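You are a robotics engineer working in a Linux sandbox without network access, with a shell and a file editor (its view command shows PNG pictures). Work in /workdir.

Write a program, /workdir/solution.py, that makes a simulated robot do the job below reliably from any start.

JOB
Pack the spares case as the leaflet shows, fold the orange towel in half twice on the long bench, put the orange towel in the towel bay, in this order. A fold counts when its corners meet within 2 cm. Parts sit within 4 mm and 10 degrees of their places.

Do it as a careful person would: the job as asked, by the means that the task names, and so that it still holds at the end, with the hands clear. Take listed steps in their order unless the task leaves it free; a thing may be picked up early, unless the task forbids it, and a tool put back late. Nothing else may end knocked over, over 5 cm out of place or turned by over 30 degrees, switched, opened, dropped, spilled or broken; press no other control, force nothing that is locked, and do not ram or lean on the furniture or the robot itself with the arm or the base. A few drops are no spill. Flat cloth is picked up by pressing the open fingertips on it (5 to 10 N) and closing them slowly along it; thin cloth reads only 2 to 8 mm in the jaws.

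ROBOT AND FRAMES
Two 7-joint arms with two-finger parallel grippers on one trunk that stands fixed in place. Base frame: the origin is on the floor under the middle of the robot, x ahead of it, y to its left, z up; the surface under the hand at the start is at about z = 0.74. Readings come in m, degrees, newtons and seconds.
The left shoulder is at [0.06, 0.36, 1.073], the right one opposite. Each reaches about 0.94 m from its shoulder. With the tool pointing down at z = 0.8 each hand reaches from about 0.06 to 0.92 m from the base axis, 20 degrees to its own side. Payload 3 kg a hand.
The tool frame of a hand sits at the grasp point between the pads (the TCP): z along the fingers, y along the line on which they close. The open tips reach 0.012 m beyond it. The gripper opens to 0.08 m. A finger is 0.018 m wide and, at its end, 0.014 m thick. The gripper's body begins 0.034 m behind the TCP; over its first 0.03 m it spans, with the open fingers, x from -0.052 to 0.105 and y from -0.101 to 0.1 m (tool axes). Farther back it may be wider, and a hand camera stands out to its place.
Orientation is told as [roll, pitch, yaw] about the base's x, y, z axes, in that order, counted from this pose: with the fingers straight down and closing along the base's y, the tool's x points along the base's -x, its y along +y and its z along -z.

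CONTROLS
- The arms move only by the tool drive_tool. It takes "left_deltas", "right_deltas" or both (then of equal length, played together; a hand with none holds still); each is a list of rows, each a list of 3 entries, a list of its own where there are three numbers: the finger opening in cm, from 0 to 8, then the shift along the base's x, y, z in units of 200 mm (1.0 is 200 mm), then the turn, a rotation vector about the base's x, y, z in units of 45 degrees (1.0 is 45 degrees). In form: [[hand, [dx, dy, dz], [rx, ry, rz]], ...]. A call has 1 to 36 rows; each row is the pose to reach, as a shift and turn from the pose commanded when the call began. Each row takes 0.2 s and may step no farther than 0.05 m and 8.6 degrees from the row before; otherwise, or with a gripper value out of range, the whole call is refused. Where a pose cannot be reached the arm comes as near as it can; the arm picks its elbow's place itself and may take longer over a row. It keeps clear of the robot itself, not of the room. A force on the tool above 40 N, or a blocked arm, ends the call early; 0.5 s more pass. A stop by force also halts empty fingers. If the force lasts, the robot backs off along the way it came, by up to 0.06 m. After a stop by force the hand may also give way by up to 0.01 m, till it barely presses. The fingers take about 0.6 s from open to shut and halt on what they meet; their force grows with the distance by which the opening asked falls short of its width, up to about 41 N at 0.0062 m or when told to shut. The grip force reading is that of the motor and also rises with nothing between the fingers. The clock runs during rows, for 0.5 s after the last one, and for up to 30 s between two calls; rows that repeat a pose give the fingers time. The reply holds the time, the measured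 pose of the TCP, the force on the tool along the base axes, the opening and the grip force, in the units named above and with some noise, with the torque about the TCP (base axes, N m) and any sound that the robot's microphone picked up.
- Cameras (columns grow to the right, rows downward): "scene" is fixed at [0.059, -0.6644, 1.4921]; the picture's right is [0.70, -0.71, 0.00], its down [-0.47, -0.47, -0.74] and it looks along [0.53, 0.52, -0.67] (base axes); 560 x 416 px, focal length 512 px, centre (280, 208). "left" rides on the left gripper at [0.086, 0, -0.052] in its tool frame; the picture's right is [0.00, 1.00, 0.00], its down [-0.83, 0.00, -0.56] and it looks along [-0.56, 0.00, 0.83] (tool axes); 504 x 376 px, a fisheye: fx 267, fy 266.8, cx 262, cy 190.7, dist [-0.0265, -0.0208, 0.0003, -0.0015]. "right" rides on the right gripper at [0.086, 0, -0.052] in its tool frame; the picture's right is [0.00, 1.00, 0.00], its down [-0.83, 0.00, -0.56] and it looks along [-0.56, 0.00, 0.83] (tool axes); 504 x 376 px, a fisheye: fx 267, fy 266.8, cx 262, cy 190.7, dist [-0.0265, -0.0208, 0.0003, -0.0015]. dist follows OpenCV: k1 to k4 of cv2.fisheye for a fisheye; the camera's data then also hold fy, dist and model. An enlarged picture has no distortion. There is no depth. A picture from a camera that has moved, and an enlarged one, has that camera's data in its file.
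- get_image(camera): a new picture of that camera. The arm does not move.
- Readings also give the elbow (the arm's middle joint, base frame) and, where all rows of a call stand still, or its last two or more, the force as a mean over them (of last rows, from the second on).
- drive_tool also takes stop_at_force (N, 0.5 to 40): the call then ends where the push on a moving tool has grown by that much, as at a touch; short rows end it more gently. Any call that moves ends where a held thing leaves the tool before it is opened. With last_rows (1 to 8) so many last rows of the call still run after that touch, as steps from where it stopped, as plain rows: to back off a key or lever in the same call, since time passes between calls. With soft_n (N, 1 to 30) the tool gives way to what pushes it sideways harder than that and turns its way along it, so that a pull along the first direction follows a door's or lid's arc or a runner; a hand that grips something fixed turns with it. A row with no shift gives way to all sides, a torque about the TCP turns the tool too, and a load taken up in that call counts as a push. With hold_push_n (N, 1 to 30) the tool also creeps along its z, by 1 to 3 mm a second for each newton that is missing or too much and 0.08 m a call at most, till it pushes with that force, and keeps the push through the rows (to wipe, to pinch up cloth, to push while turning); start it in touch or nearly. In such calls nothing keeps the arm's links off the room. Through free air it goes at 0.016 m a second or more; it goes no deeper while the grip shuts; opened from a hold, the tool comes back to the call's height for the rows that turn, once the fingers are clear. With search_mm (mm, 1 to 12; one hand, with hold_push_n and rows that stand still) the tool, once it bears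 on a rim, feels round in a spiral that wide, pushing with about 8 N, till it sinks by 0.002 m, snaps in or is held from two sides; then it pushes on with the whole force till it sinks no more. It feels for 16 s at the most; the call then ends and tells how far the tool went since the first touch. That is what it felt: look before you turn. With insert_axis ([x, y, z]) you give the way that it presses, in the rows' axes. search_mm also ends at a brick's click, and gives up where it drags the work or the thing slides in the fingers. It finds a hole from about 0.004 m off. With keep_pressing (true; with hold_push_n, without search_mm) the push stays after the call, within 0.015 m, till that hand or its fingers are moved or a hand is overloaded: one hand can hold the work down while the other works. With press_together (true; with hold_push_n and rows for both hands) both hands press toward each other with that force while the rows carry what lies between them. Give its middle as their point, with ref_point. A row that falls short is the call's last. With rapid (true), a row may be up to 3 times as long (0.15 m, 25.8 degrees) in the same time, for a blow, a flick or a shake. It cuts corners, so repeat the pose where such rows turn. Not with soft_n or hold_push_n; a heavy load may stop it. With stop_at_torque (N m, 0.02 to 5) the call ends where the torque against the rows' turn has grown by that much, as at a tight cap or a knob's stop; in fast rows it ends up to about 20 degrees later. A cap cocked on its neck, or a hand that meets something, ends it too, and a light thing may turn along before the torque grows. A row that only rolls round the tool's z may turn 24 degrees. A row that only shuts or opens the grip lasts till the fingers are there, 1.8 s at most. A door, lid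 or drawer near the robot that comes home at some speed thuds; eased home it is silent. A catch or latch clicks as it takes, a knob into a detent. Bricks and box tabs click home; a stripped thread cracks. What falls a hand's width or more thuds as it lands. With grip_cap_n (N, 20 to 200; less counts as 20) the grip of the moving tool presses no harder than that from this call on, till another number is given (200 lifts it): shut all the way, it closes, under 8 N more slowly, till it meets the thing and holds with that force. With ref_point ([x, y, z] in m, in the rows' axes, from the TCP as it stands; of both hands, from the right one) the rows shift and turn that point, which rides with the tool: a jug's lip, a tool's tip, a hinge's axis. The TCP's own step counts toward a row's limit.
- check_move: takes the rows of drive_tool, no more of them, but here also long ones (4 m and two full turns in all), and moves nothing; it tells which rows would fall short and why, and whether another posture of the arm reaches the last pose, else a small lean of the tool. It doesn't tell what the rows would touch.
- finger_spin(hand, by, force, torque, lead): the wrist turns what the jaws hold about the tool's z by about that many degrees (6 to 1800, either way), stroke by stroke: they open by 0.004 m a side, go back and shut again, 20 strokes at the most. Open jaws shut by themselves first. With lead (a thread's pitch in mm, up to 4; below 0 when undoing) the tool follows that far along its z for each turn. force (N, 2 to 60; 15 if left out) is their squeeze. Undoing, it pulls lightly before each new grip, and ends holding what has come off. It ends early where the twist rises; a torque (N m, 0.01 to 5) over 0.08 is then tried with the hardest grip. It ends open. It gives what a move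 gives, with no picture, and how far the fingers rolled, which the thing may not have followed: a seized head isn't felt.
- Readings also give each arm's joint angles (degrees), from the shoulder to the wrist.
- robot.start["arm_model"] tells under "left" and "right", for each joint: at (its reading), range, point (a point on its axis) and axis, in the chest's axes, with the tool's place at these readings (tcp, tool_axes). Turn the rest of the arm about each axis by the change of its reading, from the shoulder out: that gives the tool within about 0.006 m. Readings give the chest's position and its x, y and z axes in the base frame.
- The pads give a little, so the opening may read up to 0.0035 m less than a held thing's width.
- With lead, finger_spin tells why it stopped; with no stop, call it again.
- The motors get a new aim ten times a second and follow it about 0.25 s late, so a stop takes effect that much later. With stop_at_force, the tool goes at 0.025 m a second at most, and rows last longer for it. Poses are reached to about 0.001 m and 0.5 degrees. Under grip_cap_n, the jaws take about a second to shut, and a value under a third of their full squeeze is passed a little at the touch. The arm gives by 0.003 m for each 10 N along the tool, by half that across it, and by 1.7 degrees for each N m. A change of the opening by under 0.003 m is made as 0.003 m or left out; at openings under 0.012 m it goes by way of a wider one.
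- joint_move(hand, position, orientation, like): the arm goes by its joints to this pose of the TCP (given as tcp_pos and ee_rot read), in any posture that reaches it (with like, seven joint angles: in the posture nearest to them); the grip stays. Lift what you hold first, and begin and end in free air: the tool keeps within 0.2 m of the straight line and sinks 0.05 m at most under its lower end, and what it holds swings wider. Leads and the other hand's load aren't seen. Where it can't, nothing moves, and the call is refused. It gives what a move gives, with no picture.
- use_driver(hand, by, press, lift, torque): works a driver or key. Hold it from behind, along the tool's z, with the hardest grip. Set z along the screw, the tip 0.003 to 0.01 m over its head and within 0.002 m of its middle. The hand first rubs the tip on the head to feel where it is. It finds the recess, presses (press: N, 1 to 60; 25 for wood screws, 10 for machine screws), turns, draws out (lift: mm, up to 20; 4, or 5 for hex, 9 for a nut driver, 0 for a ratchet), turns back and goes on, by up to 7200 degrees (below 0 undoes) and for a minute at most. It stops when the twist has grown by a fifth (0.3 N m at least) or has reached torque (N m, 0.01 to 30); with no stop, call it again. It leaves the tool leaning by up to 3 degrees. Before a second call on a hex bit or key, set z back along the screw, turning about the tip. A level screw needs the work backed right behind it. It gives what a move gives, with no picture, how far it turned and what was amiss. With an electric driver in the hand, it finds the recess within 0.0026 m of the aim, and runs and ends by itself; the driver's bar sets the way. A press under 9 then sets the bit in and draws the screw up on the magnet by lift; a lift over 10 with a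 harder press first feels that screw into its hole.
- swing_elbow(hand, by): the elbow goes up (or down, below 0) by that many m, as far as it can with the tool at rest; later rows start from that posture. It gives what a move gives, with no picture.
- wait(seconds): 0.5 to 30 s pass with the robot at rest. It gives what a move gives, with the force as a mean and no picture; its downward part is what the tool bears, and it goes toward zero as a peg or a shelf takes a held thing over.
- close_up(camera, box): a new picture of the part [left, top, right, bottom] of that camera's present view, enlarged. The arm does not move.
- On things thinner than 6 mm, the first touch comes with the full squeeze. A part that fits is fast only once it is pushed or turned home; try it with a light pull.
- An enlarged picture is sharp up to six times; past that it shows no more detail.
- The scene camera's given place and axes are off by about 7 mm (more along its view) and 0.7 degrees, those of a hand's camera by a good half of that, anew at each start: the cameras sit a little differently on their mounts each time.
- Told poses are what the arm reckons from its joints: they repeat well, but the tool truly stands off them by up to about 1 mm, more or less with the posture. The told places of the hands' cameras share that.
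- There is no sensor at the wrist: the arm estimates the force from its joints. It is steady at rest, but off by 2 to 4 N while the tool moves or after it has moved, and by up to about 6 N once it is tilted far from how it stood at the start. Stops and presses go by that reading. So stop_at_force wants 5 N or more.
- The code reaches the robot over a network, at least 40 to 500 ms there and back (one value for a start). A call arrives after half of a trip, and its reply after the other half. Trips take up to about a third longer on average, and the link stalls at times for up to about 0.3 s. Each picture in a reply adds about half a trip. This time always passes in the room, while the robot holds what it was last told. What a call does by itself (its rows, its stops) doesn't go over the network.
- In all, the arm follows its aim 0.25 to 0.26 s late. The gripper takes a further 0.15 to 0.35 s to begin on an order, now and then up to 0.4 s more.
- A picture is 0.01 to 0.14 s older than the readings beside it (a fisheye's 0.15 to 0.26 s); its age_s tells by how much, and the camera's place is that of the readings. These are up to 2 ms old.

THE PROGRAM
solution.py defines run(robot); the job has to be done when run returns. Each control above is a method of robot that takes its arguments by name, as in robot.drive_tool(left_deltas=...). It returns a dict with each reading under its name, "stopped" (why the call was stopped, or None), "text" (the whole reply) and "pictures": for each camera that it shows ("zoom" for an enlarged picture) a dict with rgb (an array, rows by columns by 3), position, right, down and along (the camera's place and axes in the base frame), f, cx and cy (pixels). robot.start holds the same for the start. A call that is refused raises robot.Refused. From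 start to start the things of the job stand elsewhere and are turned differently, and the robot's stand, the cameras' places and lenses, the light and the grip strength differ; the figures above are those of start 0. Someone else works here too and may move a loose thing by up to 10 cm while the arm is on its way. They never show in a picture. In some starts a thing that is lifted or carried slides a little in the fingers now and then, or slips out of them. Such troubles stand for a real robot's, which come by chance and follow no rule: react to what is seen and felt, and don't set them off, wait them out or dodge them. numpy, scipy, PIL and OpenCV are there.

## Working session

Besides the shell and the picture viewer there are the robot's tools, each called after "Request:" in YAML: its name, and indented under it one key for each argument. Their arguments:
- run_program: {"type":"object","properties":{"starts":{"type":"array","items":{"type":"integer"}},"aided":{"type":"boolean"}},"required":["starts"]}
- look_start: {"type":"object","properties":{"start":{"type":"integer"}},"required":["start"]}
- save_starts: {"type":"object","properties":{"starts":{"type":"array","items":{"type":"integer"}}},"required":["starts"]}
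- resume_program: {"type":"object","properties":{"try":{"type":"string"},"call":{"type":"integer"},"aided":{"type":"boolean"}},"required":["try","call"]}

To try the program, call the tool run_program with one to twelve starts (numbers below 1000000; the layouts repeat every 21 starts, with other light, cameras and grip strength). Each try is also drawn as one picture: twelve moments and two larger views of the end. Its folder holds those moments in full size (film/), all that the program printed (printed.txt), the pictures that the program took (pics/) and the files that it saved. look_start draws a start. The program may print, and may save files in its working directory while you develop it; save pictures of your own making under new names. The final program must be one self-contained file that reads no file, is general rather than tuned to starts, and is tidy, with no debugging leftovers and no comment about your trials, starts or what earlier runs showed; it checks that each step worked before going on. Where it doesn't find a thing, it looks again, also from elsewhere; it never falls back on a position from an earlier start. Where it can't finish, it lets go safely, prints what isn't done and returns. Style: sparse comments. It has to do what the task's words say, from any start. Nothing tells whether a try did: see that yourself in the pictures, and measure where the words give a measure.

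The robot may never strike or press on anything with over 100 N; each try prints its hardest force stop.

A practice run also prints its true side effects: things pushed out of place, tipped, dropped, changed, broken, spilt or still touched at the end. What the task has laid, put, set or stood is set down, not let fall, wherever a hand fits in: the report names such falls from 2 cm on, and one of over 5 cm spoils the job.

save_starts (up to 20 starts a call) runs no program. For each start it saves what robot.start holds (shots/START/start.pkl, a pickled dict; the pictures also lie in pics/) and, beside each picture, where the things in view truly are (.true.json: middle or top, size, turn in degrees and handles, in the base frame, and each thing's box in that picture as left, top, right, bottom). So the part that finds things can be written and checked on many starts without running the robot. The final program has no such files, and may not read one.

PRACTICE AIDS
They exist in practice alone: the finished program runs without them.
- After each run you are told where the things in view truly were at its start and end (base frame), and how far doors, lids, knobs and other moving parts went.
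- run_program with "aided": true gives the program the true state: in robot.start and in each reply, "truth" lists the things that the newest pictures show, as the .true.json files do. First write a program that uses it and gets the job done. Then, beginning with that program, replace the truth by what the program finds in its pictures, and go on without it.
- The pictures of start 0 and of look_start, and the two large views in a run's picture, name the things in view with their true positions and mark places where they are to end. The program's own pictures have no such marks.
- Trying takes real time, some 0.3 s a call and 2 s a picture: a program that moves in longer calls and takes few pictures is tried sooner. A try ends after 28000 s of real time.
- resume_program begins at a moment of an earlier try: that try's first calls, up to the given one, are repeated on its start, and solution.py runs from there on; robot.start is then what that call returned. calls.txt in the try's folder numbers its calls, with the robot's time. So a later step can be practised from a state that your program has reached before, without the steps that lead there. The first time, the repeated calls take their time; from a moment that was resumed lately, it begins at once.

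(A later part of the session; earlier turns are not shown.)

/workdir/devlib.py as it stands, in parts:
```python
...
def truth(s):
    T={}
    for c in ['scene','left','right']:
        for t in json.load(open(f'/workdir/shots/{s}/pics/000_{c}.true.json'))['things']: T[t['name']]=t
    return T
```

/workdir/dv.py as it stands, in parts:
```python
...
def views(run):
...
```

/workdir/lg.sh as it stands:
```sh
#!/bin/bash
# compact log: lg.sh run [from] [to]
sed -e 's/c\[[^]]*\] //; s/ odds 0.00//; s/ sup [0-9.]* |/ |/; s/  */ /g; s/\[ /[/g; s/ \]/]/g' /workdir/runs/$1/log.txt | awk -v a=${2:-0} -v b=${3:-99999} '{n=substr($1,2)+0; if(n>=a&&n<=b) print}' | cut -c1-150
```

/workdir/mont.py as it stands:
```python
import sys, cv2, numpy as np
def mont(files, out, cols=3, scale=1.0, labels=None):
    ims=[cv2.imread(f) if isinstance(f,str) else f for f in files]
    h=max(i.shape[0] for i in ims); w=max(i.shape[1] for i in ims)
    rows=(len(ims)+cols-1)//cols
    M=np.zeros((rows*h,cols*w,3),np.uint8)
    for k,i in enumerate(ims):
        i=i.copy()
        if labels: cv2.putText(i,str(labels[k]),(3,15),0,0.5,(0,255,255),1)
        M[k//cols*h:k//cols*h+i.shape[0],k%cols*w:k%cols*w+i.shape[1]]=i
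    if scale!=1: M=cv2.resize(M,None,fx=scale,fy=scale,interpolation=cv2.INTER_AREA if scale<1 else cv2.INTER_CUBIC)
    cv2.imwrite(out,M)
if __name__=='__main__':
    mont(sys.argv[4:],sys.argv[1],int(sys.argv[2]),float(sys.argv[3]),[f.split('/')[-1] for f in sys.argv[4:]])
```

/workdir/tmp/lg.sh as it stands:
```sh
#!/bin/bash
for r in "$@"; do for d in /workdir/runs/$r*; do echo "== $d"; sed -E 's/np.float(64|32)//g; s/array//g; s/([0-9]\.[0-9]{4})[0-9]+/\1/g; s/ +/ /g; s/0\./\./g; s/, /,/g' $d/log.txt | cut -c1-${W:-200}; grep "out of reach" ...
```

```bash
cd /workdir; ./lg.sh 056_start12 27 | head -120; cat tmp/v1.py; cat dv.py
```

```text
[33] case sup 0.60 shift [-1. -0.6] -0.47 [-0.3 -1.4]
[33] PLAN t=45 mouthpiece right cost 0.01 hold [0. 0. 32.] pitch 0 w 16.4 case [0.519 0.216 0.78] [0.471 -0.557 0.777]
[35] confirm mouthpiece tilt 0.2 sc 1.04 con 0.65 m 1.02 | err [0.8 -0.6 2.5] ttilt 0
[37] picked 14.5
[41] held mouthpiece tilt 2.1 | err [-0.3 -1. 1.2] ttilt 3 shift(tool) [0.1 0.1 -0.3] swing 1.7 con 0.34
[42] case sup 0.55 shift [1.1 -0.8] 0.00 [0.8 -2.2]
[44] lower left 13.4 [0.9, -1.8, 3.4] stopped in row 4 (right hand): the force on the tool changed by as muc
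[46] held mouthpiece tilt 0.3 | err [-0.4 -1.2 1.2] ttilt 4 shift(tool) [0. -0.1 -0.] swing 0.1 con 0.26
[47] case sup 0.51 shift [0.1 0.2] 0.02 [0.9 -2.]
[49] lower left 13.1 [-2.2, -1.6, 1.9] stopped in row 4 (right hand): the force on the tool changed by as muc
[51] held mouthpiece tilt 0.2 | err [-1.1 -1.2 1.3] ttilt 4 shift(tool) [-0. 0. 0.2] swing 0.1 con 0.30
[52] case sup 0.50 shift [-0.1 -0.1] 0.00 [0.8 -2.1]
[54] lower left 13.0 [-1.2, 1.2, 0.4] stopped in row 4 (right hand): the force on the tool changed by as muc
[54] TROUBLE in place : the part does not go down
[59] SEARCH mouthpiece
[66] confirm grease pot tilt 15.1 sc 1.03 con 0.79 m 0.78 odds -0.06 | err [-0.4 0.1 0.2] ttilt 16
[66] find mouthpiece mouthpiece tilt 0.1 sc 1.16 con 0.72 m 1.10 | err [-1. 0.1 1.] ttilt 0
[66] confirm defog bottle tilt 0.2 sc 0.99 con 0.74 m 0.63 | err [-1.8 1. 0.8] ttilt 0
[66] confirm valve insert tilt 0.1 sc 1.10 con 0.86 m 0.60 | err [-1.4 -0.8 0.7] ttilt 0
[66] confirm valve stopper tilt 0.1 sc 0.94 con 0.68 m 0.66 | err [-1.6 -0. 0.2] ttilt 0
[66] confirm inflator nipple tilt 91.8 sc 0.52 con 0.49 m 0.21 odds -0.05 | err [-1.5 -2. -0.7] ttilt 90
[66] PLAN t=106 mouthpiece right cost 0.08 hold [0. 0. 32.] pitch 0 w 16.4 case [0.519 0.217 0.781] [0.472 -0.558 0.777]
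[69] confirm mouthpiece tilt 0.1 sc 0.96 con 0.57 m 0.99 | err [-0.9 -0.3 1.8] ttilt 0
[71] picked 14.1
[75] held mouthpiece tilt 0.5 | err [0.2 0.5 1.] ttilt 1 shift(tool) [0. 0. -0.3] swing 0.4 con 0.36
[76] case sup 0.58 shift [-0.1 -0.] -0.03 [0.8 -2.1]
[80] placed mouthpiece tilt 0.0 | err [0.8 -0.1 0.5] ttilt 0
[81] confirm mouthpiece tilt 0.2 sc 1.08 con 0.67 m 0.93 odds 0.05 | err [0.5 -1. 2.1] ttilt 0
[81] PACKED mouthpiece t=139
[81] PLAN t=139 marker beacon right cost 0.35 hold [6. 0. 40.] pitch 90 w 22.9 bench [0.445 0.023 0.758] [0.364 -0.048 0.757]
[83] confirm marker beacon tilt 88.5 sc 0.93 con 0.70 m 0.71 odds -0.05 | err [1.3 -0.3 0.2] ttilt 90
[85] picked 21.0
[89] held marker beacon tilt 90.3 | err [-0.1 -0.5 2.2] ttilt 92 shift(tool) [0.1 0.3 -2.4] swing 0.4 con 0.68
[89] TROUBLE in place : the part has slid too far in the fingers
[94] SEARCH marker beacon
[101] confirm line spool tilt 21.5 sc 1.16 con 0.88 m 0.90 odds -0.06 | err [-0.9 0.4 1.4] ttilt 21
[101] confirm seal pot tilt 0.2 sc 1.01 con 0.76 m 0.64 | err [-0.8 0.1 0.9] ttilt 0
[101] find marker beacon marker beacon tilt 89.4 sc 1.06 con 0.73 m 0.95 odds -0.05 | err [-0.3 -0.6 0.6] ttilt 90
[101] confirm defog bottle tilt 0.3 sc 1.00 con 0.79 m 0.53 | err [-0.6 0.3 1.1] ttilt 0
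[101] confirm valve stopper tilt 0.2 sc 1.03 con 0.69 m 0.86 | err [-0.6 -0.6 0.7] ttilt 0
[101] confirm inflator nipple tilt 88.0 sc 0.60 con 0.44 m 0.53 odds -0.05 | err [-0.5 -0.7 0.2] ttilt 90
[101] PLAN t=186 marker beacon left cost 0.55 hold [-8. 0. 36.] pitch -75 w 22.9 bench [0.446 0.028 0.76] [0.359 -0.045 0.759]
[103] confirm marker beacon tilt 93.7 sc 0.89 con 0.64 m 0.75 odds -0.05 | err [-0.5 0.1 1.3] ttilt 90
[105] picked 21.0
[109] held marker beacon tilt 89.7 | err [-0.2 0. 3.7] ttilt 86 shift(tool) [0.2 -0.6 -2.1] swing 0.3 con 0.47
[109] TROUBLE in place : the part has slid too far in the fingers
[114] SEARCH marker beacon
[120] confirm line spool tilt 21.7 sc 1.16 con 0.87 m 0.89 odds -0.06 | err [-0.8 0.5 1.2] ttilt 21
[120] confirm seal pot tilt 0.3 sc 1.01 con 0.76 m 0.65 | err [-0.6 -0.2 1.1] ttilt 0
[120] find marker beacon marker beacon tilt 89.4 sc 1.06 con 0.73 m 0.95 odds -0.05 | err [-0.9 -0. 0.4] ttilt 90
[120] confirm defog bottle tilt 0.3 sc 0.99 con 0.78 m 0.54 | err [-0.4 0.3 1.2] ttilt 0
[120] confirm valve stopper tilt 0.1 sc 1.04 con 0.70 m 0.85 | err [-0.6 -0.4 0.4] ttilt 0
[120] confirm inflator nipple tilt 88.8 sc 0.61 con 0.46 m 0.51 odds -0.05 | err [-0.3 -0.5 0.2] ttilt 90
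[120] PLAN t=229 marker beacon right cost 0.62 hold [6. 0. 56.] pitch 90 w 20.0 bench [0.447 0.007 0.758] [0.372 -0.062 0.757]
[123] confirm marker beacon tilt 88.5 sc 0.96 con 0.70 m 0.78 odds -0.05 | err [-0.2 0. 0.5] ttilt 90
[125] picked 18.7
[129] held marker beacon tilt 91.0 | err [0.1 -1.2 2.4] ttilt 92 shift(tool) [-0. 1. -1.8] swing 1.2 con 0.67
[129] TROUBLE in place : the part has slid too far in the fingers
[134] SEARCH marker beacon
[141] confirm line spool tilt 21.4 sc 1.16 con 0.88 m 0.90 odds -0.06 | err [-1. -0.1 1.5] ttilt 21
[141] find marker beacon marker beacon tilt 89.7 sc 1.04 con 0.71 m 0.95 odds -0.05 | err [-0.4 -0.7 0.8] ttilt 90
[141] confirm defog bottle tilt 0.1 sc 0.97 con 0.77 m 0.53 | err [-0.8 -0.4 1.4] ttilt 0
[141] confirm valve stopper tilt 0.1 sc 1.10 con 0.73 m 0.93 | err [-0.6 -1. 0.7] ttilt 0
[141] confirm inflator nipple tilt 87.0 sc 0.62 con 0.45 m 0.55 odds -0.05 | err [-0.6 -0.9 0.2] ttilt 90
[141] PLAN t=280 marker beacon left cost 0.74 hold [-6. 0. 44.] pitch -90 w 22.9 bench [0.446 0.018 0.758] [0.358 -0.053 0.757]
[143] confirm marker beacon tilt 91.5 sc 0.90 con 0.64 m 0.79 odds -0.05 | err [-0.5 -0.3 1.] ttilt 90
[145] picked 21.1
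[149] held marker beacon tilt 90.2 | err [-0.8 0.1 1.8] ttilt 89 shift(tool) [-0. -0.2 -1.1] swing 0.3 con 0.66
[149] TROUBLE in place : the part has slid too far in the fingers
[155] SEARCH marker beacon
[161] confirm line spool tilt 21.6 sc 1.16 con 0.88 m 0.90 odds -0.06 | err [-0.9 0.2 1.6] ttilt 21
[161] confirm seal pot tilt 0.4 sc 0.98 con 0.74 m 0.64 | err [-0.7 -0.2 1.1] ttilt 0
[161] find marker beacon marker beacon tilt 88.9 sc 1.05 con 0.71 m 0.96 odds -0.05 | err [-0.9 -0.8 0.7] ttilt 90
[161] confirm defog bottle tilt 0.1 sc 1.00 con 0.79 m 0.54 | err [-0.6 0.1 1.5] ttilt 0
[161] confirm valve stopper tilt 0.1 sc 1.07 con 0.72 m 0.88 | err [-0.6 -0.7 0.9] ttilt 0
[161] confirm inflator nipple tilt 87.9 sc 0.59 con 0.45 m 0.50 odds -0.05 | err [-0.5 -0.6 0.6] ttilt 90
[161] PLAN t=322 marker beacon right cost 0.68 hold [8. 0. 46.] pitch 90 w 22.9 bench [0.445 0.016 0.76] [0.367 -0.053 0.759]
[164] confirm marker beacon tilt 88.8 sc 0.95 con 0.69 m 0.76 odds -0.05 | err [-0.1 -0.2 -0.] ttilt 90
[166] picked 21.0
[170] held marker beacon tilt 90.3 | err [0.2 -0.4 2.] ttilt 91 shift(tool) [0.1 0.4 -2.1] swing 0.2 con 0.67
[170] TROUBLE in place : the part has slid too far in the fingers
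[175] SEARCH marker beacon
[182] confirm line spool tilt 21.4 sc 1.17 con 0.88 m 0.90 odds -0.06 | err [-0.9 0.1 1.1] ttilt 21
[182] confirm seal pot tilt 0.4 sc 0.98 con 0.74 m 0.63 | err [-0.6 -0.4 1.] ttilt 0
[182] find marker beacon marker beacon tilt 89.2 sc 1.05 con 0.71 m 0.95 odds -0.05 | err [-0.7 -0.4 0.3] ttilt 90
[182] confirm defog bottle tilt 0.1 sc 1.00 con 0.79 m 0.54 | err [-0.7 -0.1 1.2] ttilt 0
[182] confirm valve stopper tilt 0.1 sc 1.06 con 0.70 m 0.90 | err [-0.6 -0.8 0.4] ttilt 0
[182] confirm inflator nipple tilt 88.1 sc 0.62 con 0.45 m 0.56 odds -0.05 | err [-0.5 -0.7 0.] ttilt 90
[182] PLAN t=373 marker beacon right cost 0.75 hold [8. 0. 32.] pitch 62 w 22.2 bench [0.444 0.031 0.759] [0.352 -0.037 0.772]
[186] confirm marker beacon tilt 88.8 sc 0.92 con 0.68 m 0.72 odds -0.05 | err [0.1 -0.2 0.3] ttilt 90
[188] picked 21.0
[192] held marker beacon tilt 0.5 | err [-0. -1. -2.7] ttilt 2 shift(tool) [-2.7 0.7 0.7] swing 1.0 con 0.60
[195] placed marker beacon tilt 0.0 | err [0.5 -1.7 0.9] ttilt 0
[195] PLAN t=406 marker beacon right cost 0.00 hold [0. 0. 34.] pitch 0 w 22.9 case [0.361 -0.041 0.775] [0.587 -0.526 0.779]
[197] confirm marker beacon tilt 0.1 sc 0.81 con 0.70 m 0.28 | err [0.5 -1.1 0.5] ttilt 0
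[199] picked 21.5
[203] held marker beacon tilt 0.3 | err [0.7 -0.2 2.4] ttilt 0 shift(tool) [-0.2 -0.6 -1.8] swing 0.5 con 0.58
[204] case sup 0.30 shift [0.4 -0.1] -0.03 [1.2 -2.2]
[208] placed marker beacon tilt 0.0 | err [0.9 -0.1 0.1] ttilt 0
[209] confirm marker beacon tilt 0.2 sc 0.85 con 0.64 m 0.40 odds 0.05 | err [1. 0.2 0.6] ttilt 0
[209] PACKED marker beacon t=432
[209] PLAN t=432 inflator nipple left cost 0.59 hold [-8. 0. 22.] pitch -90 w 15.4 bench [0.593 0.028 0.756] [0.36 -0.04 0.756]
[212] confirm inflator nipple tilt 90.0 sc -0.45 con -0.00 m -1.00 odds -0.05 | err [-89. -5.5 -0.3] ttilt 90
[212] find inflator nipple None
[212] not picked 24.4
[212] SEARCH inflator nipple
[218] confirm valve insert tilt 0.1 sc 1.09 con 0.89 m 0.51 | err [-0.7 -0.5 1.1] ttilt 0
[218] find inflator nipple inflator nipple tilt 91.2 sc 0.61 con 0.49 m 0.46 odds -0.05 | err [-0.4 -0.5 0.8] ttilt 90
[218] PLAN t=449 inflator nipple right cost 0.89 hold [10. 0. 24.] pitch 55 w 15.4 bench [0.682 0.031 0.758] [0.351 -0.037 0.764]
[222] confirm inflator nipple tilt 89.7 sc 0.52 con 0.49 m 0.20 odds -0.05 | err [0.4 0.1 -0.4] ttilt 90
[224] picked 14.7
[228] held inflator nipple tilt 10.5 | err [1.4 -1. -12.7] ttilt 0 shift(tool) [-9.7 0.2 7.] swing 10.4 con 0.36
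[231] placed inflator nipple tilt 0.3 | err [2.8 -1.5 0.1] ttilt 0
[231] PLAN t=482 inflator nipple right cost 0.30 hold [0. 0. 42.] pitch 0 w 8.8 case [0.36 -0.041 0.782] [0.606 -0.571 0.787]
[233] confirm inflator nipple tilt 0.0 sc 0.36 con 0.32 m 0.10 | err [-0. -0.1 0.5] ttilt 0
[235] picked 8.0
[239] held inflator nipple tilt 0.9 | err [-0.7 -0.5 1.9] ttilt 1 shift(tool) [-0.4 0.1 -1.4] swing 1.0 con 0.38
[240] case sup 0.48 shift [-1.3 1.5] 0.04 [-0.1 -0.7]
[243] placed inflator nipple tilt 0.0 | err [0.2 -0.2 0.5] ttilt 0
[244] confirm inflator nipple tilt 0.0 sc 0.59 con 0.39 m 0.37 odds 0.05 | err [0.2 0.3 0.5] ttilt 0
import sys; sys.path.insert(0,'/workdir')
from dv import *
from sol import *
def parts(run):
    f=open(glob.glob('/workdir/runs/'+run+'*')[0]+'/parts.pkl','rb'); out=[]
    while True:
        try: k,n,c,a,ns=pickle.load(f)
        except EOFError: return out
        out.append((k,Part(shape_of(n),c,a),ns))
if __name__=='__main__':
    run=sys.argv[1]; V={v.n:v for v in views(run)}; want=[int(a) for a in sys.argv[2:]]
    P={ns[0]:p for k,p,ns in parts(run) if len(ns)==1}
    ims=[]
    for n in want:
        im=overlay(P[n],V[n],380) if n in P else cv2.resize(bgr(V[n]),(380,380),interpolation=cv2.INTER_AREA)
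        cv2.putText(im,str(n),(3,14),0,.5,(255,255,255),1); ims.append(im)
    while len(ims)%4: ims.append(0*ims[0])
    cv2.imwrite('/workdir/tmp/o.png',np.vstack([np.hstack(ims[i:i+4]) for i in range(0,len(ims),4)]))
import pickle, glob, cv2, numpy as np
from mont import mont
import sol
def views(run):
    run=glob.glob('/workdir/runs/'+run+'*')[0] if not run.startswith('/') else run
    out=[]; f=open(run+'/views.pkl','rb')
    while True:
        try: r=pickle.load(f)
        except EOFError: break
        d=r['data']; d['rgb']=cv2.imdecode(d['rgb'],1); v=sol.View(d,r['mount'])
        v.hand,v.tool,v.opening,v.n,v.truth,v.by,v.aim,v.radius=r['hand'],r['tool'],r['opening'],r['n'],r['truth'],r['by'],r['centre'],r['radius']
        out.append(v)
    return out
def bgr(v): return np.ascontiguousarray(v.rgb[:,:,::-1])
def shape_of(name): return [s for s in sol.SHAPES if name.endswith(s.name)][0]
def overlay(part,v,size=200,half=None,draw=True):
    d=sol.norm(v.eye-part.centre); half=half or max(part.shape.height/2,part.shape.radius)*1.25+.004; h=v.focal[0]*half/d
    u=v.project(part.centre); k=size/2/h
    im=cv2.warpAffine(bgr(v),np.array([[k,0,size/2-k*u[0]],[0,k,size/2-k*u[1]]]),(size,size),flags=cv2.INTER_CUBIC)
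    if draw:
      P,_=part.outline(v.eye)
      for q in (v.project(part.world(P))-u)*k+size/2: cv2.circle(im,(int(q[0]*16),int(q[1]*16)),10,(0,255,0) if part.shape.key!='green' else (0,0,255),-1,cv2.LINE_AA,4)
    return im
def calibrated(s,run='010'):
    V=views(f'/workdir/runs/{run}_start{s}')
    for h,ks in (('left',(2,4,6)),('right',(3,5,7))):
        m,_=sol.fit_mount([V[k] for k in ks])
        for v in V:
            if v.hand==h: v.remount(m); sol.hide_hand(v); v.mount=m
    return V
def topview(v,P=None,half=.24,size=300,marks=True):
    P=v.aim if P is None else P; g=np.linspace(half,-half,size); X,Y=np.meshgrid(P[0]+g,P[1]+g,indexing='ij')
    im=np.ascontiguousarray(v.sample(bgr(v),v.project(np.dstack([X,Y,0*X+.746]))))
    if marks and 'orange towel' in v.truth:
        for k,c in enumerate(v.truth['orange towel']['own_corners']):
            q=v.eye+(c-v.eye)*(v.eye[2]-.746)/(v.eye[2]-c[2]); cv2.circle(im,(int((P[1]+half-q[1])/2/half*size),int((P[0]+half-q[0])/2/half*size)),3,(0,255,0) if c[2]<.746 else (255,0,0),1)
    return im
def clothpic(c,v,size=400,half=.24):
    im=topview(v,c.centre,half,size); P=c.centre
    px=lambda q: (int((P[1]+half-q[1])/2/half*size),int((P[0]+half-q[0])/2/half*size))
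    g=np.linspace(half,-half,size); X,Y=np.meshgrid(P[0]+g,P[1]+g,indexing='ij'); W=np.dstack([X,Y])
    H=cv2.applyColorMap(np.uint8((c.read(c.height,W)/.03).clip(0,1)*255),cv2.COLORMAP_JET)*c.read(c.mask,W)[...,None]
    for k in c.corners:
        for w,l in zip(k.ways,k.lengths): cv2.line(H,px(k.point),px(k.point+w*l),(255,255,255) if k.score>.3 else (110,110,110),1)
        cv2.putText(H,'%.2f'%k.score,px(k.point-.02*k.inward+[0,.02,0]),0,.4,(255,255,255),1)
    cv2.putText(H,'%.4f %s'%(c.area,c.whole),(3,12),0,.4,(255,255,255),1)
    return np.hstack([im,H])
def cloths(run,by='look'):
    V=[v for v in views(run) if v.by==by]
    for v in V: sol.hide_hand(v)
    return [(sol.Cloth(V[i:i+3],V[i].aim,.0042*{.24:1,.27:1,.2:2}.get(V[i].radius,4)),V[i+2]) for i in range(0,len(V)-2,3)]
def tsite(T):
    S=lambda n,half,k='centre': sol.Slab(T[n][k],T[n]['yaw'],half) if n in T else None
    return sol.Site(S('long bench',sol.BENCH_HALF,'top'),S('spares board',sol.BOARD_HALF),S('yellow spares case',sol.CASE_HALF),S('spares leaflet',sol.LEAFLET_HALF),{})

def surveyed(run):
    V=views(run); M={}
    for h in sol.SIDE:
        M[h],sup=sol.fit_mount([v for v in V[:6] if v.hand==h])
        for v in V:
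            if v.hand==h: v.remount(M[h]); sol.hide_hand(v); v.sup=sup
    return V,M

def dataset(s):
    run,site,M=pickle.load(open('/workdir/tmp/sites.pkl','rb'))[s]; V=views(run)
    for v in V: v.remount(M[v.hand]); sol.hide_hand(v)
    return V,site,V[-1].truth
def tpart(T,sh): return [t for n,t in T.items() if n.endswith(sh.name)][0]
LAYOUTS=[s for s in range(21) if s!=2]
```

```bash
cd /workdir; ./lg.sh 056_start1 268 | grep -v ' confirm [a-z ]* tilt [0-9.]* sc.*XX' | awk '!/confirm/ || prev ~ /PLAN|placed/ {print} {prev=$0}' | head -90; echo ------; ./lg.sh 056_start12 244 | awk '!/confirm/ || prev ~ /PLAN|placed/ {print} {prev=$0}' | head -50
```

```text
[268] FAILED mouthpiece t=592
[268] PLAN t=592 defog bottle left cost 0.21 hold [6. 0. 34.] pitch 90 w 27.6 bench [0.751 0.107 0.761] [0.42 -0.02 0.76]
[270] confirm defog bottle tilt 87.8 sc 1.06 con 0.74 m 0.94 odds -0.05 | err [0.8 -0. 2.2] ttilt 90
[272] picked 26.9
[276] held defog bottle tilt 91.6 | err [1. -0.8 1.7] ttilt 92 shift(tool) [-0.3 0.9 0.3] swing 1.4 con 0.71
[276] TROUBLE in place : the part has slid too far in the fingers
[282] SEARCH defog bottle
[288] find mouthpiece None
[288] find defog bottle defog bottle tilt 89.7 sc 1.15 con 0.79 m 1.02 odds -0.05 | err [0.3 0.2 0.1] ttilt 90
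[288] PLAN t=639 defog bottle left cost 0.23 hold [4. 0. 42.] pitch 90 w 27.6 bench [0.759 0.107 0.758] [0.428 -0.02 0.758]
[290] confirm defog bottle tilt 88.8 sc 1.06 con 0.75 m 0.92 odds -0.05 | err [0.2 -0.4 1.] ttilt 90
[292] picked 26.9
[296] held defog bottle tilt 90.6 | err [0.4 -0.9 2.] ttilt 91 shift(tool) [0. 1.1 -0.7] swing 0.6 con 0.66
[296] TROUBLE in place : the part has slid too far in the fingers
[301] SEARCH defog bottle
[307] find mouthpiece None
[307] find defog bottle defog bottle tilt 90.1 sc 1.15 con 0.79 m 1.02 odds -0.05 | err [0.1 -0.1 0.5] ttilt 90
[307] PLAN t=687 defog bottle left cost 0.23 hold [4. 0. 28.] pitch 90 w 27.6 bench [0.744 0.106 0.758] [0.414 -0.02 0.758]
[309] confirm defog bottle tilt 88.3 sc 1.08 con 0.75 m 0.96 odds -0.05 | err [0.5 -0.7 1.9] ttilt 90
[311] picked 26.9
[315] held defog bottle tilt 91.0 | err [1.5 -0.9 1.4] ttilt 92 shift(tool) [0.1 1. -0.] swing 1.2 con 0.64
[315] TROUBLE in place : the part has slid too far in the fingers
[319] lower left 4.0 [0.3, -1.9, 0.4] stopped in row 5 (left hand): the force on the tool changed by as much
[321] SEARCH defog bottle
[327] find mouthpiece None
[327] find defog bottle defog bottle tilt 90.9 sc 1.15 con 0.79 m 1.02 odds -0.05 | err [0.7 -0.2 0.8] ttilt 90
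[327] PLAN t=737 defog bottle left cost 0.26 hold [-6. 0. 34.] pitch -90 w 27.6 bench [0.749 0.105 0.761] [0.42 -0.02 0.76]
[329] confirm defog bottle tilt 89.6 sc 1.11 con 0.76 m 1.01 odds -0.05 | err [1.3 -0.4 -0.1] ttilt 90
[331] picked 26.9
[335] held defog bottle tilt 90.1 | err [1.1 -0.3 0.8] ttilt 90 shift(tool) [-0. 0.6 -1.] swing 0.2 con 0.62
[335] TROUBLE in place : the part has slid too far in the fingers
[340] SEARCH defog bottle
[346] find mouthpiece None
[346] find defog bottle defog bottle tilt 90.4 sc 1.14 con 0.78 m 1.02 odds -0.05 | err [0.6 0.1 0.3] ttilt 90
[346] PLAN t=782 defog bottle left cost 0.26 hold [6. 0. 20.] pitch 90 w 27.6 bench [0.735 0.104 0.76] [0.406 -0.02 0.76]
[348] confirm defog bottle tilt 88.3 sc 1.09 con 0.75 m 0.98 odds -0.05 | err [1.2 -0.8 1.6] ttilt 90
[350] picked 26.9
[354] held defog bottle tilt 90.8 | err [1.7 -0.8 2.] ttilt 92 shift(tool) [0.2 0.6 -0.5] swing 0.7 con 0.71
[354] TROUBLE in place : the part has slid too far in the fingers
[359] SEARCH defog bottle
[365] find mouthpiece None
[365] find defog bottle defog bottle tilt 90.5 sc 1.16 con 0.80 m 1.03 odds -0.05 | err [0.4 -0.2 0.6] ttilt 90
[365] PLAN t=829 defog bottle left cost 0.29 hold [-6. 0. 26.] pitch -90 w 27.6 bench [0.741 0.103 0.761] [0.419 -0.012 0.76]
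[367] confirm defog bottle tilt 90.5 sc 1.11 con 0.76 m 0.99 odds -0.05 | err [0.6 0.4 -0.2] ttilt 90
[369] picked 26.9
[373] held defog bottle tilt 90.3 | err [1.4 0.6 1.6] ttilt 89 shift(tool) [0.6 0.3 -2.] swing 0.4 con 0.66
[373] TROUBLE in place : the part has slid too far in the fingers
[378] SEARCH defog bottle
[384] find mouthpiece None
[384] find defog bottle defog bottle tilt 90.3 sc 1.16 con 0.80 m 1.02 odds -0.05 | err [0.3 0.8 0.6] ttilt 90
[384] PLAN t=873 defog bottle left cost 0.29 hold [-6. 0. 42.] pitch -90 w 27.6 bench [0.758 0.104 0.761] [0.421 -0.027 0.76]
[386] confirm defog bottle tilt 89.6 sc 1.11 con 0.75 m 1.02 odds -0.05 | err [0.3 0.6 0.1] ttilt 90
[388] picked 26.9
[392] held defog bottle tilt 87.2 | err [1.3 0.4 2.4] ttilt 86 shift(tool) [0.5 0.9 -0.6] swing 2.3 con 0.68
[392] TROUBLE in place : the part has slid too far in the fingers
[398] SEARCH defog bottle
[404] find mouthpiece None
[404] find defog bottle defog bottle tilt 89.4 sc 1.14 con 0.79 m 1.02 odds -0.05 | err [0.5 0.5 0.8] ttilt 90
[404] PLAN t=920 defog bottle left cost 0.50 hold [8. 0. 12.] pitch 75 w 27.6 bench [0.726 0.104 0.763] [0.398 -0.02 0.762]
[406] confirm defog bottle tilt 88.5 sc 1.06 con 0.74 m 0.96 odds -0.05 | err [1.1 -0.1 1.8] ttilt 90
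[408] picked 26.9
[409] TROUBLE in place : the part has slipped out
[411] FAILED defog bottle t=940
[413] END VIEW valve insert 1 left
[415] END VIEW valve insert -1 left
[415] PLAN t=948 valve insert left cost 0.43 hold [6. 0. 22.] pitch 55 w 22.2 bench [0.679 0.255 0.758] [0.475 -0.024 0.762]
[417] confirm valve insert tilt 90.8 sc 1.04 con 0.76 m 0.81 odds -0.05 | err [2.3 -0.3 -0.2] ttilt 90
[419] picked 21.7
[420] TROUBLE in place : the part has slipped out
[422] SEARCH valve insert
[428] find mouthpiece mouthpiece tilt 84.6 sc 0.95 con 0.66 m 1.11 odds -0.15 | err [-0.2 0.8 0.2] ttilt 84
[428] find defog bottle None
[428] find valve insert valve insert tilt 90.5 sc 0.90 con 0.66 m 0.74 odds -0.05 | err [0.4 0.6 1.] ttilt 90
[428] PLAN t=974 valve insert left cost 1.28 hold [6. 0. 28.] pitch 62 w 22.2 bench [0.719 0.257 0.758] [0.475 -0.024 0.768]
[430] confirm valve insert tilt 90.8 sc 1.04 con 0.78 m 0.77 odds -0.05 | err [-0.6 0.1 0.4] ttilt 90
[432] picked 21.7
[436] held valve insert tilt 0.8 | err [0.6 -0.3 1.1] ttilt 1 shift(tool) [0.8 0.7 -1.4] swing 0.9 con 0.79
[439] placed valve insert tilt 0.2 | err [0.3 -0.5 1.7] ttilt 0
[439] PLAN t=1004 valve insert right cost 0.18 hold [0. 0. 24.] pitch 0 w 22.2 case [0.48 -0.02 0.766] [0.446 -0.482 0.775]
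[442] confirm valve insert tilt 0.1 sc 1.09 con 0.78 m 0.77 | err [-0.8 -0.2 -0.] ttilt 0
[444] picked 21.3
[448] held valve insert tilt 0.4 | err [-0.9 0.6 0.] ttilt 0 shift(tool) [0.2 0.6 0.3] swing 0.5 con 0.78
[449] case sup 0.61 shift [-0.7 -0.6] 0.00 [-2.4 1.1]
[452] placed valve insert tilt 0.0 | err [-0. 0.1 0.] ttilt 0
[453] confirm valve insert tilt 0.1 sc 0.77 con 0.77 m -0.13 odds 0.05 | err [-0.2 0. 0.] ttilt 0
[453] PACKED valve insert t=1032
[453] PLAN t=1032 valve stopper right cost 0.93 hold [6. 0. 36.] pitch 70 w 29.2 bench [0.691 0.015 0.766] [0.477 -0.074 0.776]
[455] confirm valve stopper tilt 76.2 sc 0.85 con 0.56 m 0.92 odds -0.05 | err [-0.9 -0.2 -0.] ttilt 77
[457] picked 28.0
[461] held valve stopper tilt 0.2 | err [-0.8 0.8 0.5] ttilt 1 shift(tool) [-0.7 0.1 -0.] swing 0.3 con 0.46
------
[244] PACKED inflator nipple t=506
[246] END VIEW torch battery 1 right
[248] END VIEW torch battery -1 right
[248] PLAN t=516 torch battery right cost 0.51 hold [-6. 0. 58.] pitch -40 w 18.0 bench [0.243 0.163 0.757] [0.426 -0.038 0.798]
[250] confirm torch battery tilt 87.1 sc 1.11 con 0.72 m 1.12 odds -0.05 | err [-1.9 -0.3 2.6] ttilt 90
[252] picked 17.0
[256] held torch battery tilt 3.2 | err [3.2 1. 1.4] ttilt 3 shift(tool) [3.1 0.1 1.2] swing 3.1 con 0.63
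[259] placed torch battery tilt 0.4 | err [3.7 0.8 1.4] ttilt 0
[259] PLAN t=539 torch battery right cost 0.00 hold [0. 0. 44.] pitch 0 w 18.0 case [0.421 -0.04 0.785] [0.474 -0.606 0.789]
[261] confirm torch battery tilt 0.1 sc 1.00 con 0.72 m 0.71 | err [0.4 -0.2 0.4] ttilt 0
[263] picked 17.5
[267] held torch battery tilt 0.7 | err [-0.5 0.1 1.3] ttilt 0 shift(tool) [-0.2 0.1 -1.6] swing 0.4 con 0.51
[268] case sup 0.56 shift [0.5 0.2] 0.00 [0.4 -0.5]
[271] placed torch battery tilt 0.0 | err [-0.3 0.5 0.2] ttilt 0
[272] confirm torch battery tilt 0.0 sc 0.88 con 0.57 m 0.65 odds 0.05 | err [-0.1 0.7 0.4] ttilt 0
[272] PACKED torch battery t=563
[273] END line spool [-28.5 557.3 1.] 21 
[273] END seal pot [-10.7 620.4 3.] 0 
[273] END grease pot [168.4 724.1 0.] 16 
[273] END mouthpiece [-1.4 -1.4 -0.5] 0 -180
[273] END marker beacon [-1.1 -2.6 -0.1] 0 
[273] END defog bottle [36.6 673.6 2.5] 0 
[273] END valve insert [223. 676.2 3.] 0 
[273] END valve stopper [126. 725.7 3.] 0 
[273] END inflator nipple [-1.7 -0.9 -0.5] 0 
[273] END torch battery [-0.8 -0.7 -0.2] 0 
[273] real 1169.2545359134674
```

```bash
cd /workdir; cat src/30_site.py; cat src/35_survey.py | sed -n 1,200p
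```

```text
# ---------------------------------------------------------------- the bench and what stands on it

BENCH_HALF, BOARD_HALF, CASE_HALF, LEAFLET_HALF = (0.95, 0.399), (0.08, 0.155), (0.098, 0.176), (0.21, 0.095)
BOARD_TOP, FLOOR, FOAM, RIM = BENCH + 0.008, BENCH + 0.005, BENCH + 0.017, BENCH + 0.03
BAY, FOAM_MIDDLE = np.array([0, 0.082, FLOOR]), np.array([0, -0.091, 0])


class Slab:
    """A rectangle on the bench; its own frame keeps the base frame's heights."""

    def __init__(self, centre, yaw, half):
        self.centre, self.yaw, self.half = at(centre, 0), yaw, np.array(half)
        self.axes = spin(yaw)

    def world(self, points):
        return np.asarray(points) @ self.axes.T + self.centre

    def local(self, points):
        return (points - self.centre) @ self.axes

    def distance(self, points):
        d = np.abs(self.local(points)[..., :2]) - self.half
        return norm(np.maximum(d, 0)) + np.minimum(d.max(-1), 0)

    def corners(self, z):
        return self.world(box_corners([*-self.half, z], [*self.half, z]))

    def border(self, z, spacing=0.008):
        return self.world(rounded_box(*self.half, 0.002, spacing)[0] + z * UP)


class Site:
    """Where things are. The case's y points to its towel bay, the bench's and the leaflet's away from the robot."""

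    def __init__(self, bench, board, case, leaflet, wood):
        self.bench, self.board, self.case, self.leaflet, self.wood = bench, board, case, leaflet, wood
        self.parts = {}
        self.towel = np.zeros((0, 3))

    def seat(self, shape):
        """A shape in its pocket."""
        return Part(shape, self.case.world(at(shape.pocket, FLOOR + shape.height / 2)), self.case.axes)

    def leaflet_face(self):
        return self.leaflet.world([[x, -0.095 + 0.134 * t, BENCH + 0.265 * t]
                                   for x in np.linspace(-0.21, 0.21, 22) for t in np.linspace(0, 1, 16)])

    def leaflet_hull(self):
        return self.leaflet.world([[x, y, z] for x in (-0.225, 0.225)
                                   for y, z in ((-0.105, BENCH), (0.11, BENCH), (0.04, BENCH + 0.28))])

    def obstacles(self, without=None):
        divider = [[x, -0.009, RIM] for x in np.arange(-0.09, 0.1, 0.008)]
        points = [self.case.border(RIM), self.case.border(RIM - 0.012), self.case.world(divider)]
        if self.leaflet:
            points.append(self.leaflet_face())
        return np.concatenate(points + [part.skin() for shape, part in self.parts.items() if shape is not without])

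    def room(self, points):
        """The distance to the nearest thing that stands on the bench, or to its edge."""
        slabs = [slab.distance(points) for slab in (self.board, self.case, self.leaflet) if slab]
        return np.min(slabs + [-self.bench.distance(points)], axis=0)

    def spots(self, spacing=0.015):
        """A grid of free points on the bench in front of the robot."""
        grid = np.array([[x, y, BENCH] for x in np.arange(0.3, 0.85, spacing) for y in np.arange(-0.4, 0.3, spacing)])
        return grid[self.room(grid) > 0.03]
# ---------------------------------------------------------------- surveying the bench

class Mosaic:
    """The colours on the bench's plane, gathered from wide pictures."""
    CELL = 0.005

    def __init__(self, views):
        x, y = np.meshgrid(np.arange(0, 1.3, self.CELL), np.arange(-1.1, 0.9, self.CELL), indexing="ij")
        self.points = np.dstack([x, y, np.full(x.shape, BENCH + 0.006)])
        self.maps, self.wood, total = dict.fromkeys(COLOURS, 0), {}, 1e-6
        for view in views:
            pixels = view.project(self.points)
            seen, tone = view.sees(pixels), view.sample(view.tone(), pixels)
            weight = np.float32(seen * (0.4 / norm(self.points - view.eye)) ** 6)
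            wood = self.wood[view.hand] = wood_tone(tone[seen & (norm(self.points - [0.6, -0.15, BENCH]) < 0.45)])
            for name, share in classify(tone, wood).items():
                self.maps[name] = self.maps[name] + weight * share
            total = total + weight
        self.seen = np.float32(total > 1e-3)
        self.maps = {name: share / total * self.seen for name, share in self.maps.items()}

    def best_place(self, half, yaws, pattern, allowed=True):
        """The slab on which a pattern, pairs of a map and its weights at local points, scores best; and its score."""
        cell = 2 * self.CELL
        steps = np.arange(-int(norm(np.array(half)) / cell) - 5, int(norm(np.array(half)) / cell) + 6) * cell
        grid, best = np.dstack([*np.meshgrid(steps, steps, indexing="ij"), np.zeros((len(steps),) * 2)]), (-np.inf,)
        for yaw in yaws:
            slab, score, mass = Slab([0, 0], yaw, half), 0, 0
            for image, weights in pattern(slab.local(grid), slab.distance(grid)):
                score += cv2.filter2D(blur(image, 1)[::2, ::2], -1, np.float32(weights), borderType=cv2.BORDER_CONSTANT)
                mass += np.abs(weights).sum()
            score = np.where(np.broadcast_to(allowed, self.seen.shape)[::2, ::2], score / mass, -1)
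            best = max(best, (score.max(), yaw, score.argmax()))
        return Slab(self.points[::2, ::2].reshape(-1, 3)[best[2]], best[1], half), best[0]

    def sign(self, *names):
        return 2 * sum(self.maps[name] for name in names) - self.seen


def band(d, low, high):
    return 1.0 * ((d > low) & (d < high))


def snap_slab(slab, views, outline, reaches, feature=None, mount=None, firm=False):
    """Fit a slab to its edges, and how well it fits. Given the camera's mount, refine that too, in place."""
    def placed(x):
        return Slab(slab.centre[:2] + x[:2], slab.yaw + np.degrees(x[2]), slab.half)

    def edges(x, view):
        return *outline(placed(x).local(view.eye)), view.eye[2] - BENCH + 0.03

    def project(x, view, points):
        if mount is not None:
            view.remount(mount + x[3:])
        return view.project(placed(x).world(points))

    def prior(x):
        if mount is None:
            return x / ([0.002, 0.002, 0.003] if firm else 0.03)
        fingers = (views[0].tool[0] - views[0].told[0]) @ views[0].told[1]
        return np.r_[x[:3] / 0.03, (x[3:6] + np.cross(x[6:], fingers)) / 0.0004, x[6:] / 0.006]

    x, support = snap(np.zeros(3 if mount is None else 9), views, edges, project, reaches, prior, feature)
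    if mount is not None:
        mount += x[3:]
        for view in views:
            view.remount(mount)
    return placed(x), mean_support(support)


def rectangle(half, z):
    points, tangents = rounded_box(*half, 0.002, 0.008)
    return lambda eye: (points + z * UP, tangents)


def yellowness(view):
    warm = view.colour()[..., :2].mean(-1)
    return 0.5 * (warm - view.colour()[..., 2]) / (warm + 0.2)


def foam_edges(empty):
    """The edges between the dark foam and the yellow case that show from an eye: in the empty pockets and round it."""
    def outline(eye):
        points, tangents = rounded_box(0.094, 0.08, 0.008, 0.004)
        facing = np.cross(tangents, unit((eye - points - FOAM_MIDDLE) * [1, 1, 0]))[:, 2]
        shown = (np.abs(tangents).max(1) > 0.999) & (np.abs(facing) > 0.1)
        found = [((points + FOAM_MIDDLE + np.where(facing > 0, FOAM, RIM)[:, None] * UP)[shown], -tangents[shown])]
        for shape in empty:
            middle, half = at(shape.pocket, 0), shape.pocket[2] + np.array([shape.stretch[0], 0])
            points, tangents = rounded_box(*half, half[1] if shape.round else 0.003, 0.002)
            far = np.cross(tangents, eye - points - middle)[:, 2] > 0
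            points = points + middle + np.where(far, FLOOR, FOAM)[:, None] * UP
            other, rim = (points + (eye - points) * ((z - points[:, 2]) / (eye - points)[:, 2])[:, None]
                          for z in (np.where(far, FOAM, FLOOR), RIM))
            shown = (norm((other - middle)[:, :2] / (half - 0.001)) < 1) & (
                np.abs(rim - FOAM_MIDDLE)[:, :2] < [0.092, 0.078]).all(1)
            found.append((points[shown], tangents[shown]))
        return tuple(np.concatenate(column) for column in zip(*found))
    return outline


def offsets(reach, count):
    steps = np.linspace(-reach, reach, count)
    return np.array([[x, y, 0] for x in steps for y in steps])


def fit_case(case, views, empty, reach, mount=None):
    """Search round a rough place of the case for its pockets and fit it to them."""
    outline, shifts, options = foam_edges(empty), offsets(reach, 2 * int(reach / 0.003) + 1), []
    edges = [(view, blur(yellowness(view), 2), *outline(case.local(view.eye))) for view in views]
    for yaw in case.yaw + np.linspace(-250, 250, 9) * reach:
        slab, score = Slab(case.world(FOAM_MIDDLE) - spin(yaw) @ FOAM_MIDDLE, yaw, CASE_HALF), 0
        for view, image, points, tangents in edges:
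            for side in (1, -1):
                beside = slab.world(points + side * 0.0025 * np.cross(UP, tangents))[::3]
                score += side * view.sample(image, view.project(beside + shifts[:, None])).sum(1)
        options.append((score.max(), Slab(slab.centre + shifts[score.argmax()], yaw, CASE_HALF)))
    rough = max(options, key=lambda option: option[0])[1]
    return snap_slab(rough, views, outline, [0.005, 0.003, 0.002, 0.0015], yellowness, mount)


def find_case(mosaic, bench):
    outside = bench.distance(mosaic.points) > 0
    yellow, grey = mosaic.sign("yellow", "brass"), np.where(outside, -1, mosaic.sign("grey", "brown"))
    case, score = mosaic.best_place(CASE_HALF, range(0, 360, 4), lambda p, d: [
        (yellow, band(d, -1, 0) * ((p[..., 1] > -0.01) | (d > -0.008)) - band(d, 0.008, 0.04)),
        (grey, 0.7 * band(d, -1, -0.008) * (p[..., 1] < -0.01))])
    return case if score > 0.45 else None


def find_site(views):
    """The bench, the board, the case, the leaflet and the towel, as far as wide pictures tell."""
    mosaic = Mosaic(views)
    wood, grey = mosaic.sign("wood"), mosaic.sign("grey")
    corner, _ = mosaic.best_place((0.4, BENCH_HALF[1]), range(-150, -29, 2), lambda p, d: [
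        (wood, (band(d, -0.03, 0) - band(d, 0, 0.03)) * (p[..., 0] < 0.36) * (p[..., 1] < 0.3))])
    bench = Slab(corner.world([BENCH_HALF[0] - 0.4, 0, 0]), corner.yaw, BENCH_HALF)
    points, tangents = rounded_box(*BENCH_HALF, 0.002, 0.01)
    near = (points[:, 0] < 0) & (points[:, 1] < 0.2)
    bench, _ = snap_slab(bench, views, lambda eye: (points[near] + BENCH * UP, tangents[near]), [0.02, 0.01, 0.006])
    inside = bench.distance(mosaic.points) < 0
    board, score = mosaic.best_place(BOARD_HALF, range(0, 180, 3), lambda p, d: [
        (grey * inside, band(d, -1, 0)), (wood * inside, 1.5 * band(d, 0, 0.025))], inside)
    case = find_case(mosaic, bench)
    if score < 0.45 or not case:
        raise Trouble("the board or the case is not in sight")
    board, _ = snap_slab(board, views, rectangle(BOARD_HALF, BOARD_TOP), [0.012, 0.006, 0.004])
    free = inside & (board.distance(mosaic.points) > 0.03) & (case.distance(mosaic.points) > 0.03)
    leaflet, score = mosaic.best_place(LEAFLET_HALF, bench.yaw + np.arange(-45, 46, 3), lambda p, d: [
        (wood * free, (band(d, 0, 0.03) - band(d, -0.03, 0)) * (p[..., 1] < -0.06))], free)
    site = Site(bench, board, case, leaflet if score > 0.4 else None, mosaic.wood)
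    orange = (mosaic.maps["towel"] + mosaic.maps["orange"] > 0.5) & inside
    labels, _ = ndimage.label(ndimage.binary_opening(orange, iterations=2))
    sizes = np.bincount(labels.ravel())[1:] * mosaic.CELL ** 2
    if sizes.max(initial=0) < 0.004:
        raise Trouble("the towel is not in sight")
    site.towel = mosaic.points[labels == 1 + sizes.argmax()]
    return site


def overview(rig):
    """Wide pictures of the bench from both hands."""
    views = []
    for x, y, pitch in ((0.44, 0.28, 20), (0.52, 0.2, -4)):
        rig.go({hand: [rig.over(hand), (np.array([x, y * side - 0.06, 1.15]), tool(0, pitch))]
                for hand, side in SIDE.items()}, rest=2)
        views += [rig.look(hand) for hand in SIDE]
    return views


def circle(rig, hand, middle, distance, targets, radius):
    """Enlarged pictures of some targets from three sides of a point."""
    rig.park(OTHER[hand])
    views, yaw = [], heading(middle - SHOULDER[hand])
    for side in (-85, 0, 85)[::SIDE[hand]]:
        eye = middle + distance * (0.92 * UP - 0.42 * bearing(yaw + side))
        rig.face(hand, eye, middle, yaw + side)
        views += [rig.look(hand, target, radius) for target in targets]
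    return views
```

```bash
cd /workdir; grep -E '^(20[6-9]|210|23[3-5]|24[6-8]|26[5-7]|12[0-1]|40[7-9]|41[89]|420) ' runs/056_start1/drive.txt | sed -e 's/, \[[-0-9., ]*\])\]/)]/' | cut -c1-260; python3 -c "
from dv import *
V=views('056_start1')
for v in V:
    if v.n in (191,207,232): print(v.n,[t for n,t in v.truth.items() if 'mouth' in n])
"; python3 tmp/v1.py 056_start1 185 191 207 232 245 264 413 415
```

```text
120 255.2 481 [('r', 2, [0.5713, 0.0118, 0.7592], [-0.1, 0.3, 87.5], [0.1, 0.4, -0.6], 0.0301, 20.0)] {}  
121 256.5 484 [('r', 3, [0.5709, 0.0119, 0.785], [-0.1, 0.3, 87.5], [-1.1, 0.3, -1.8], 0.0, 15.5)] {} stopped in row 3 (right hand): the held thing left the tool; the commanded pose is now the measured one 
206 452.5 868 [('r', 21, [0.5556, 0.219, 0.8483], [0.4, -12.2, 88.1], [-0.5, 1.6, -1.3], 0.0318, 0.1)] {}  
208 456.6 876 [('r', 16, [0.5548, 0.2165, 0.7884], [-0.6, -12.1, 84.2], [0.7, 1.3, -0.1], 0.0318, 0.1)] {'stop_at_force': 8}  
209 457.9 880 [('r', 2, [0.5555, 0.2171, 0.7906], [-0.7, -12.2, 84.3], [1.1, 1.2, 2.2], 0.0035, 19.8)] {}  
210 459.3 884 [('r', 2, [0.5552, 0.2171, 0.7884], [-0.7, -12.2, 84.3], [0.2, 0.3, 1.0], 0.0325, 0.0)] {}  
233 513.9 1008 [('l', 19, [0.5606, 0.2182, 0.7673], [-2.3, -3.1, -13.7], [0.5, -1.2, -1.7], 0.0592, 0.0)] {'stop_at_force': 8}  
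234 515.5 1012 [('l', 2, [0.5606, 0.218, 0.7674], [-2.3, -3.2, -13.8], [0.4, -1.1, -1.8], 0.021, 19.9)] {}  
235 516.9 1015 [('l', 2, [0.5606, 0.218, 0.7674], [-2.3, -3.2, -13.8], [0.5, -1.1, -1.7], 0.0588, 0.1)] {}  
246 543.4 1074 [('r', 19, [0.5596, 0.2173, 0.7658], [0.3, 5.7, 165.9], [1.0, 0.9, 0.3], 0.0584, 0.1)] {'stop_at_force': 8}  
247 545.5 1079 [('r', 2, [0.5595, 0.2172, 0.7654], [0.3, 5.7, 165.9], [0.7, 0.9, -0.2], 0.0213, 16.3)] {}  
248 547.0 1083 [('r', 2, [0.5595, 0.2172, 0.7654], [0.3, 5.7, 165.9], [0.7, 0.9, -0.1], 0.0584, 0.1)] {}  
265 587.8 1172 [('l', 19, [0.5649, 0.2173, 0.768], [-2.1, -3.3, -14.9], [0.0, 0.3, 0.0], 0.0588, 0.0)] {'stop_at_force': 8}  
266 589.1 1175 [('l', 2, [0.5649, 0.2173, 0.768], [-2.1, -3.3, -14.9], [0.2, 0.2, -0.1], 0.0213, 19.6)] {}  
267 590.5 1180 [('l', 2, [0.5649, 0.2173, 0.768], [-2.1, -3.3, -14.9], [0.1, 0.2, -0.3], 0.0592, 0.2)] {}  
407 934.3 2043 [('l', 21, [0.7265, 0.1029, 0.7636], [-0.2, -13.6, 178.9], [-0.7, -0.3, 1.5], 0.0371, 0.0)] {'stop_at_force': 8}  
408 935.6 2045 [('l', 2, [0.7265, 0.103, 0.7636], [-0.2, -13.6, 178.9], [-0.6, -0.3, 1.8], 0.0269, 19.8)] {}  
409 936.9 2049 [('l', 4, [0.7265, 0.1036, 0.8503], [-0.2, -13.5, 178.9], [-0.4, -0.2, 0.0], 0.0, 15.6)] {} stopped in row 4 (left hand): the held thing left the tool; the commanded pose is now the measured one 
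418 958.5 2102 [('l', 21, [0.6802, 0.2538, 0.7564], [0.4, -35.8, -89.1], [1.0, 0.9, 3.3], 0.0315, 0.0)] {'stop_at_force': 8}  
419 959.9 2106 [('l', 2, [0.6802, 0.2539, 0.7565], [0.4, -35.8, -89.1], [0.9, 1.1, 2.8], 0.0217, 19.6)] {}  
420 961.2 2111 [('l', 4, [0.6796, 0.2534, 0.8415], [0.4, -35.7, -89.0], [0.8, 2.4, -0.4], 0.0, 14.3)] {} stopped in row 4 (left hand): the held thing left the tool; the commanded pose is now the measured one Traceback (most recent call last):
  File "/workdir/tmp/v1.py", line 15, in <module>
    im=overlay(P[n],V[n],380) if n in P else cv2.resize(bgr(V[n]),(380,380),interpolation=cv2.INTER_AREA)
                                                            ~^^^
KeyError: 185
```

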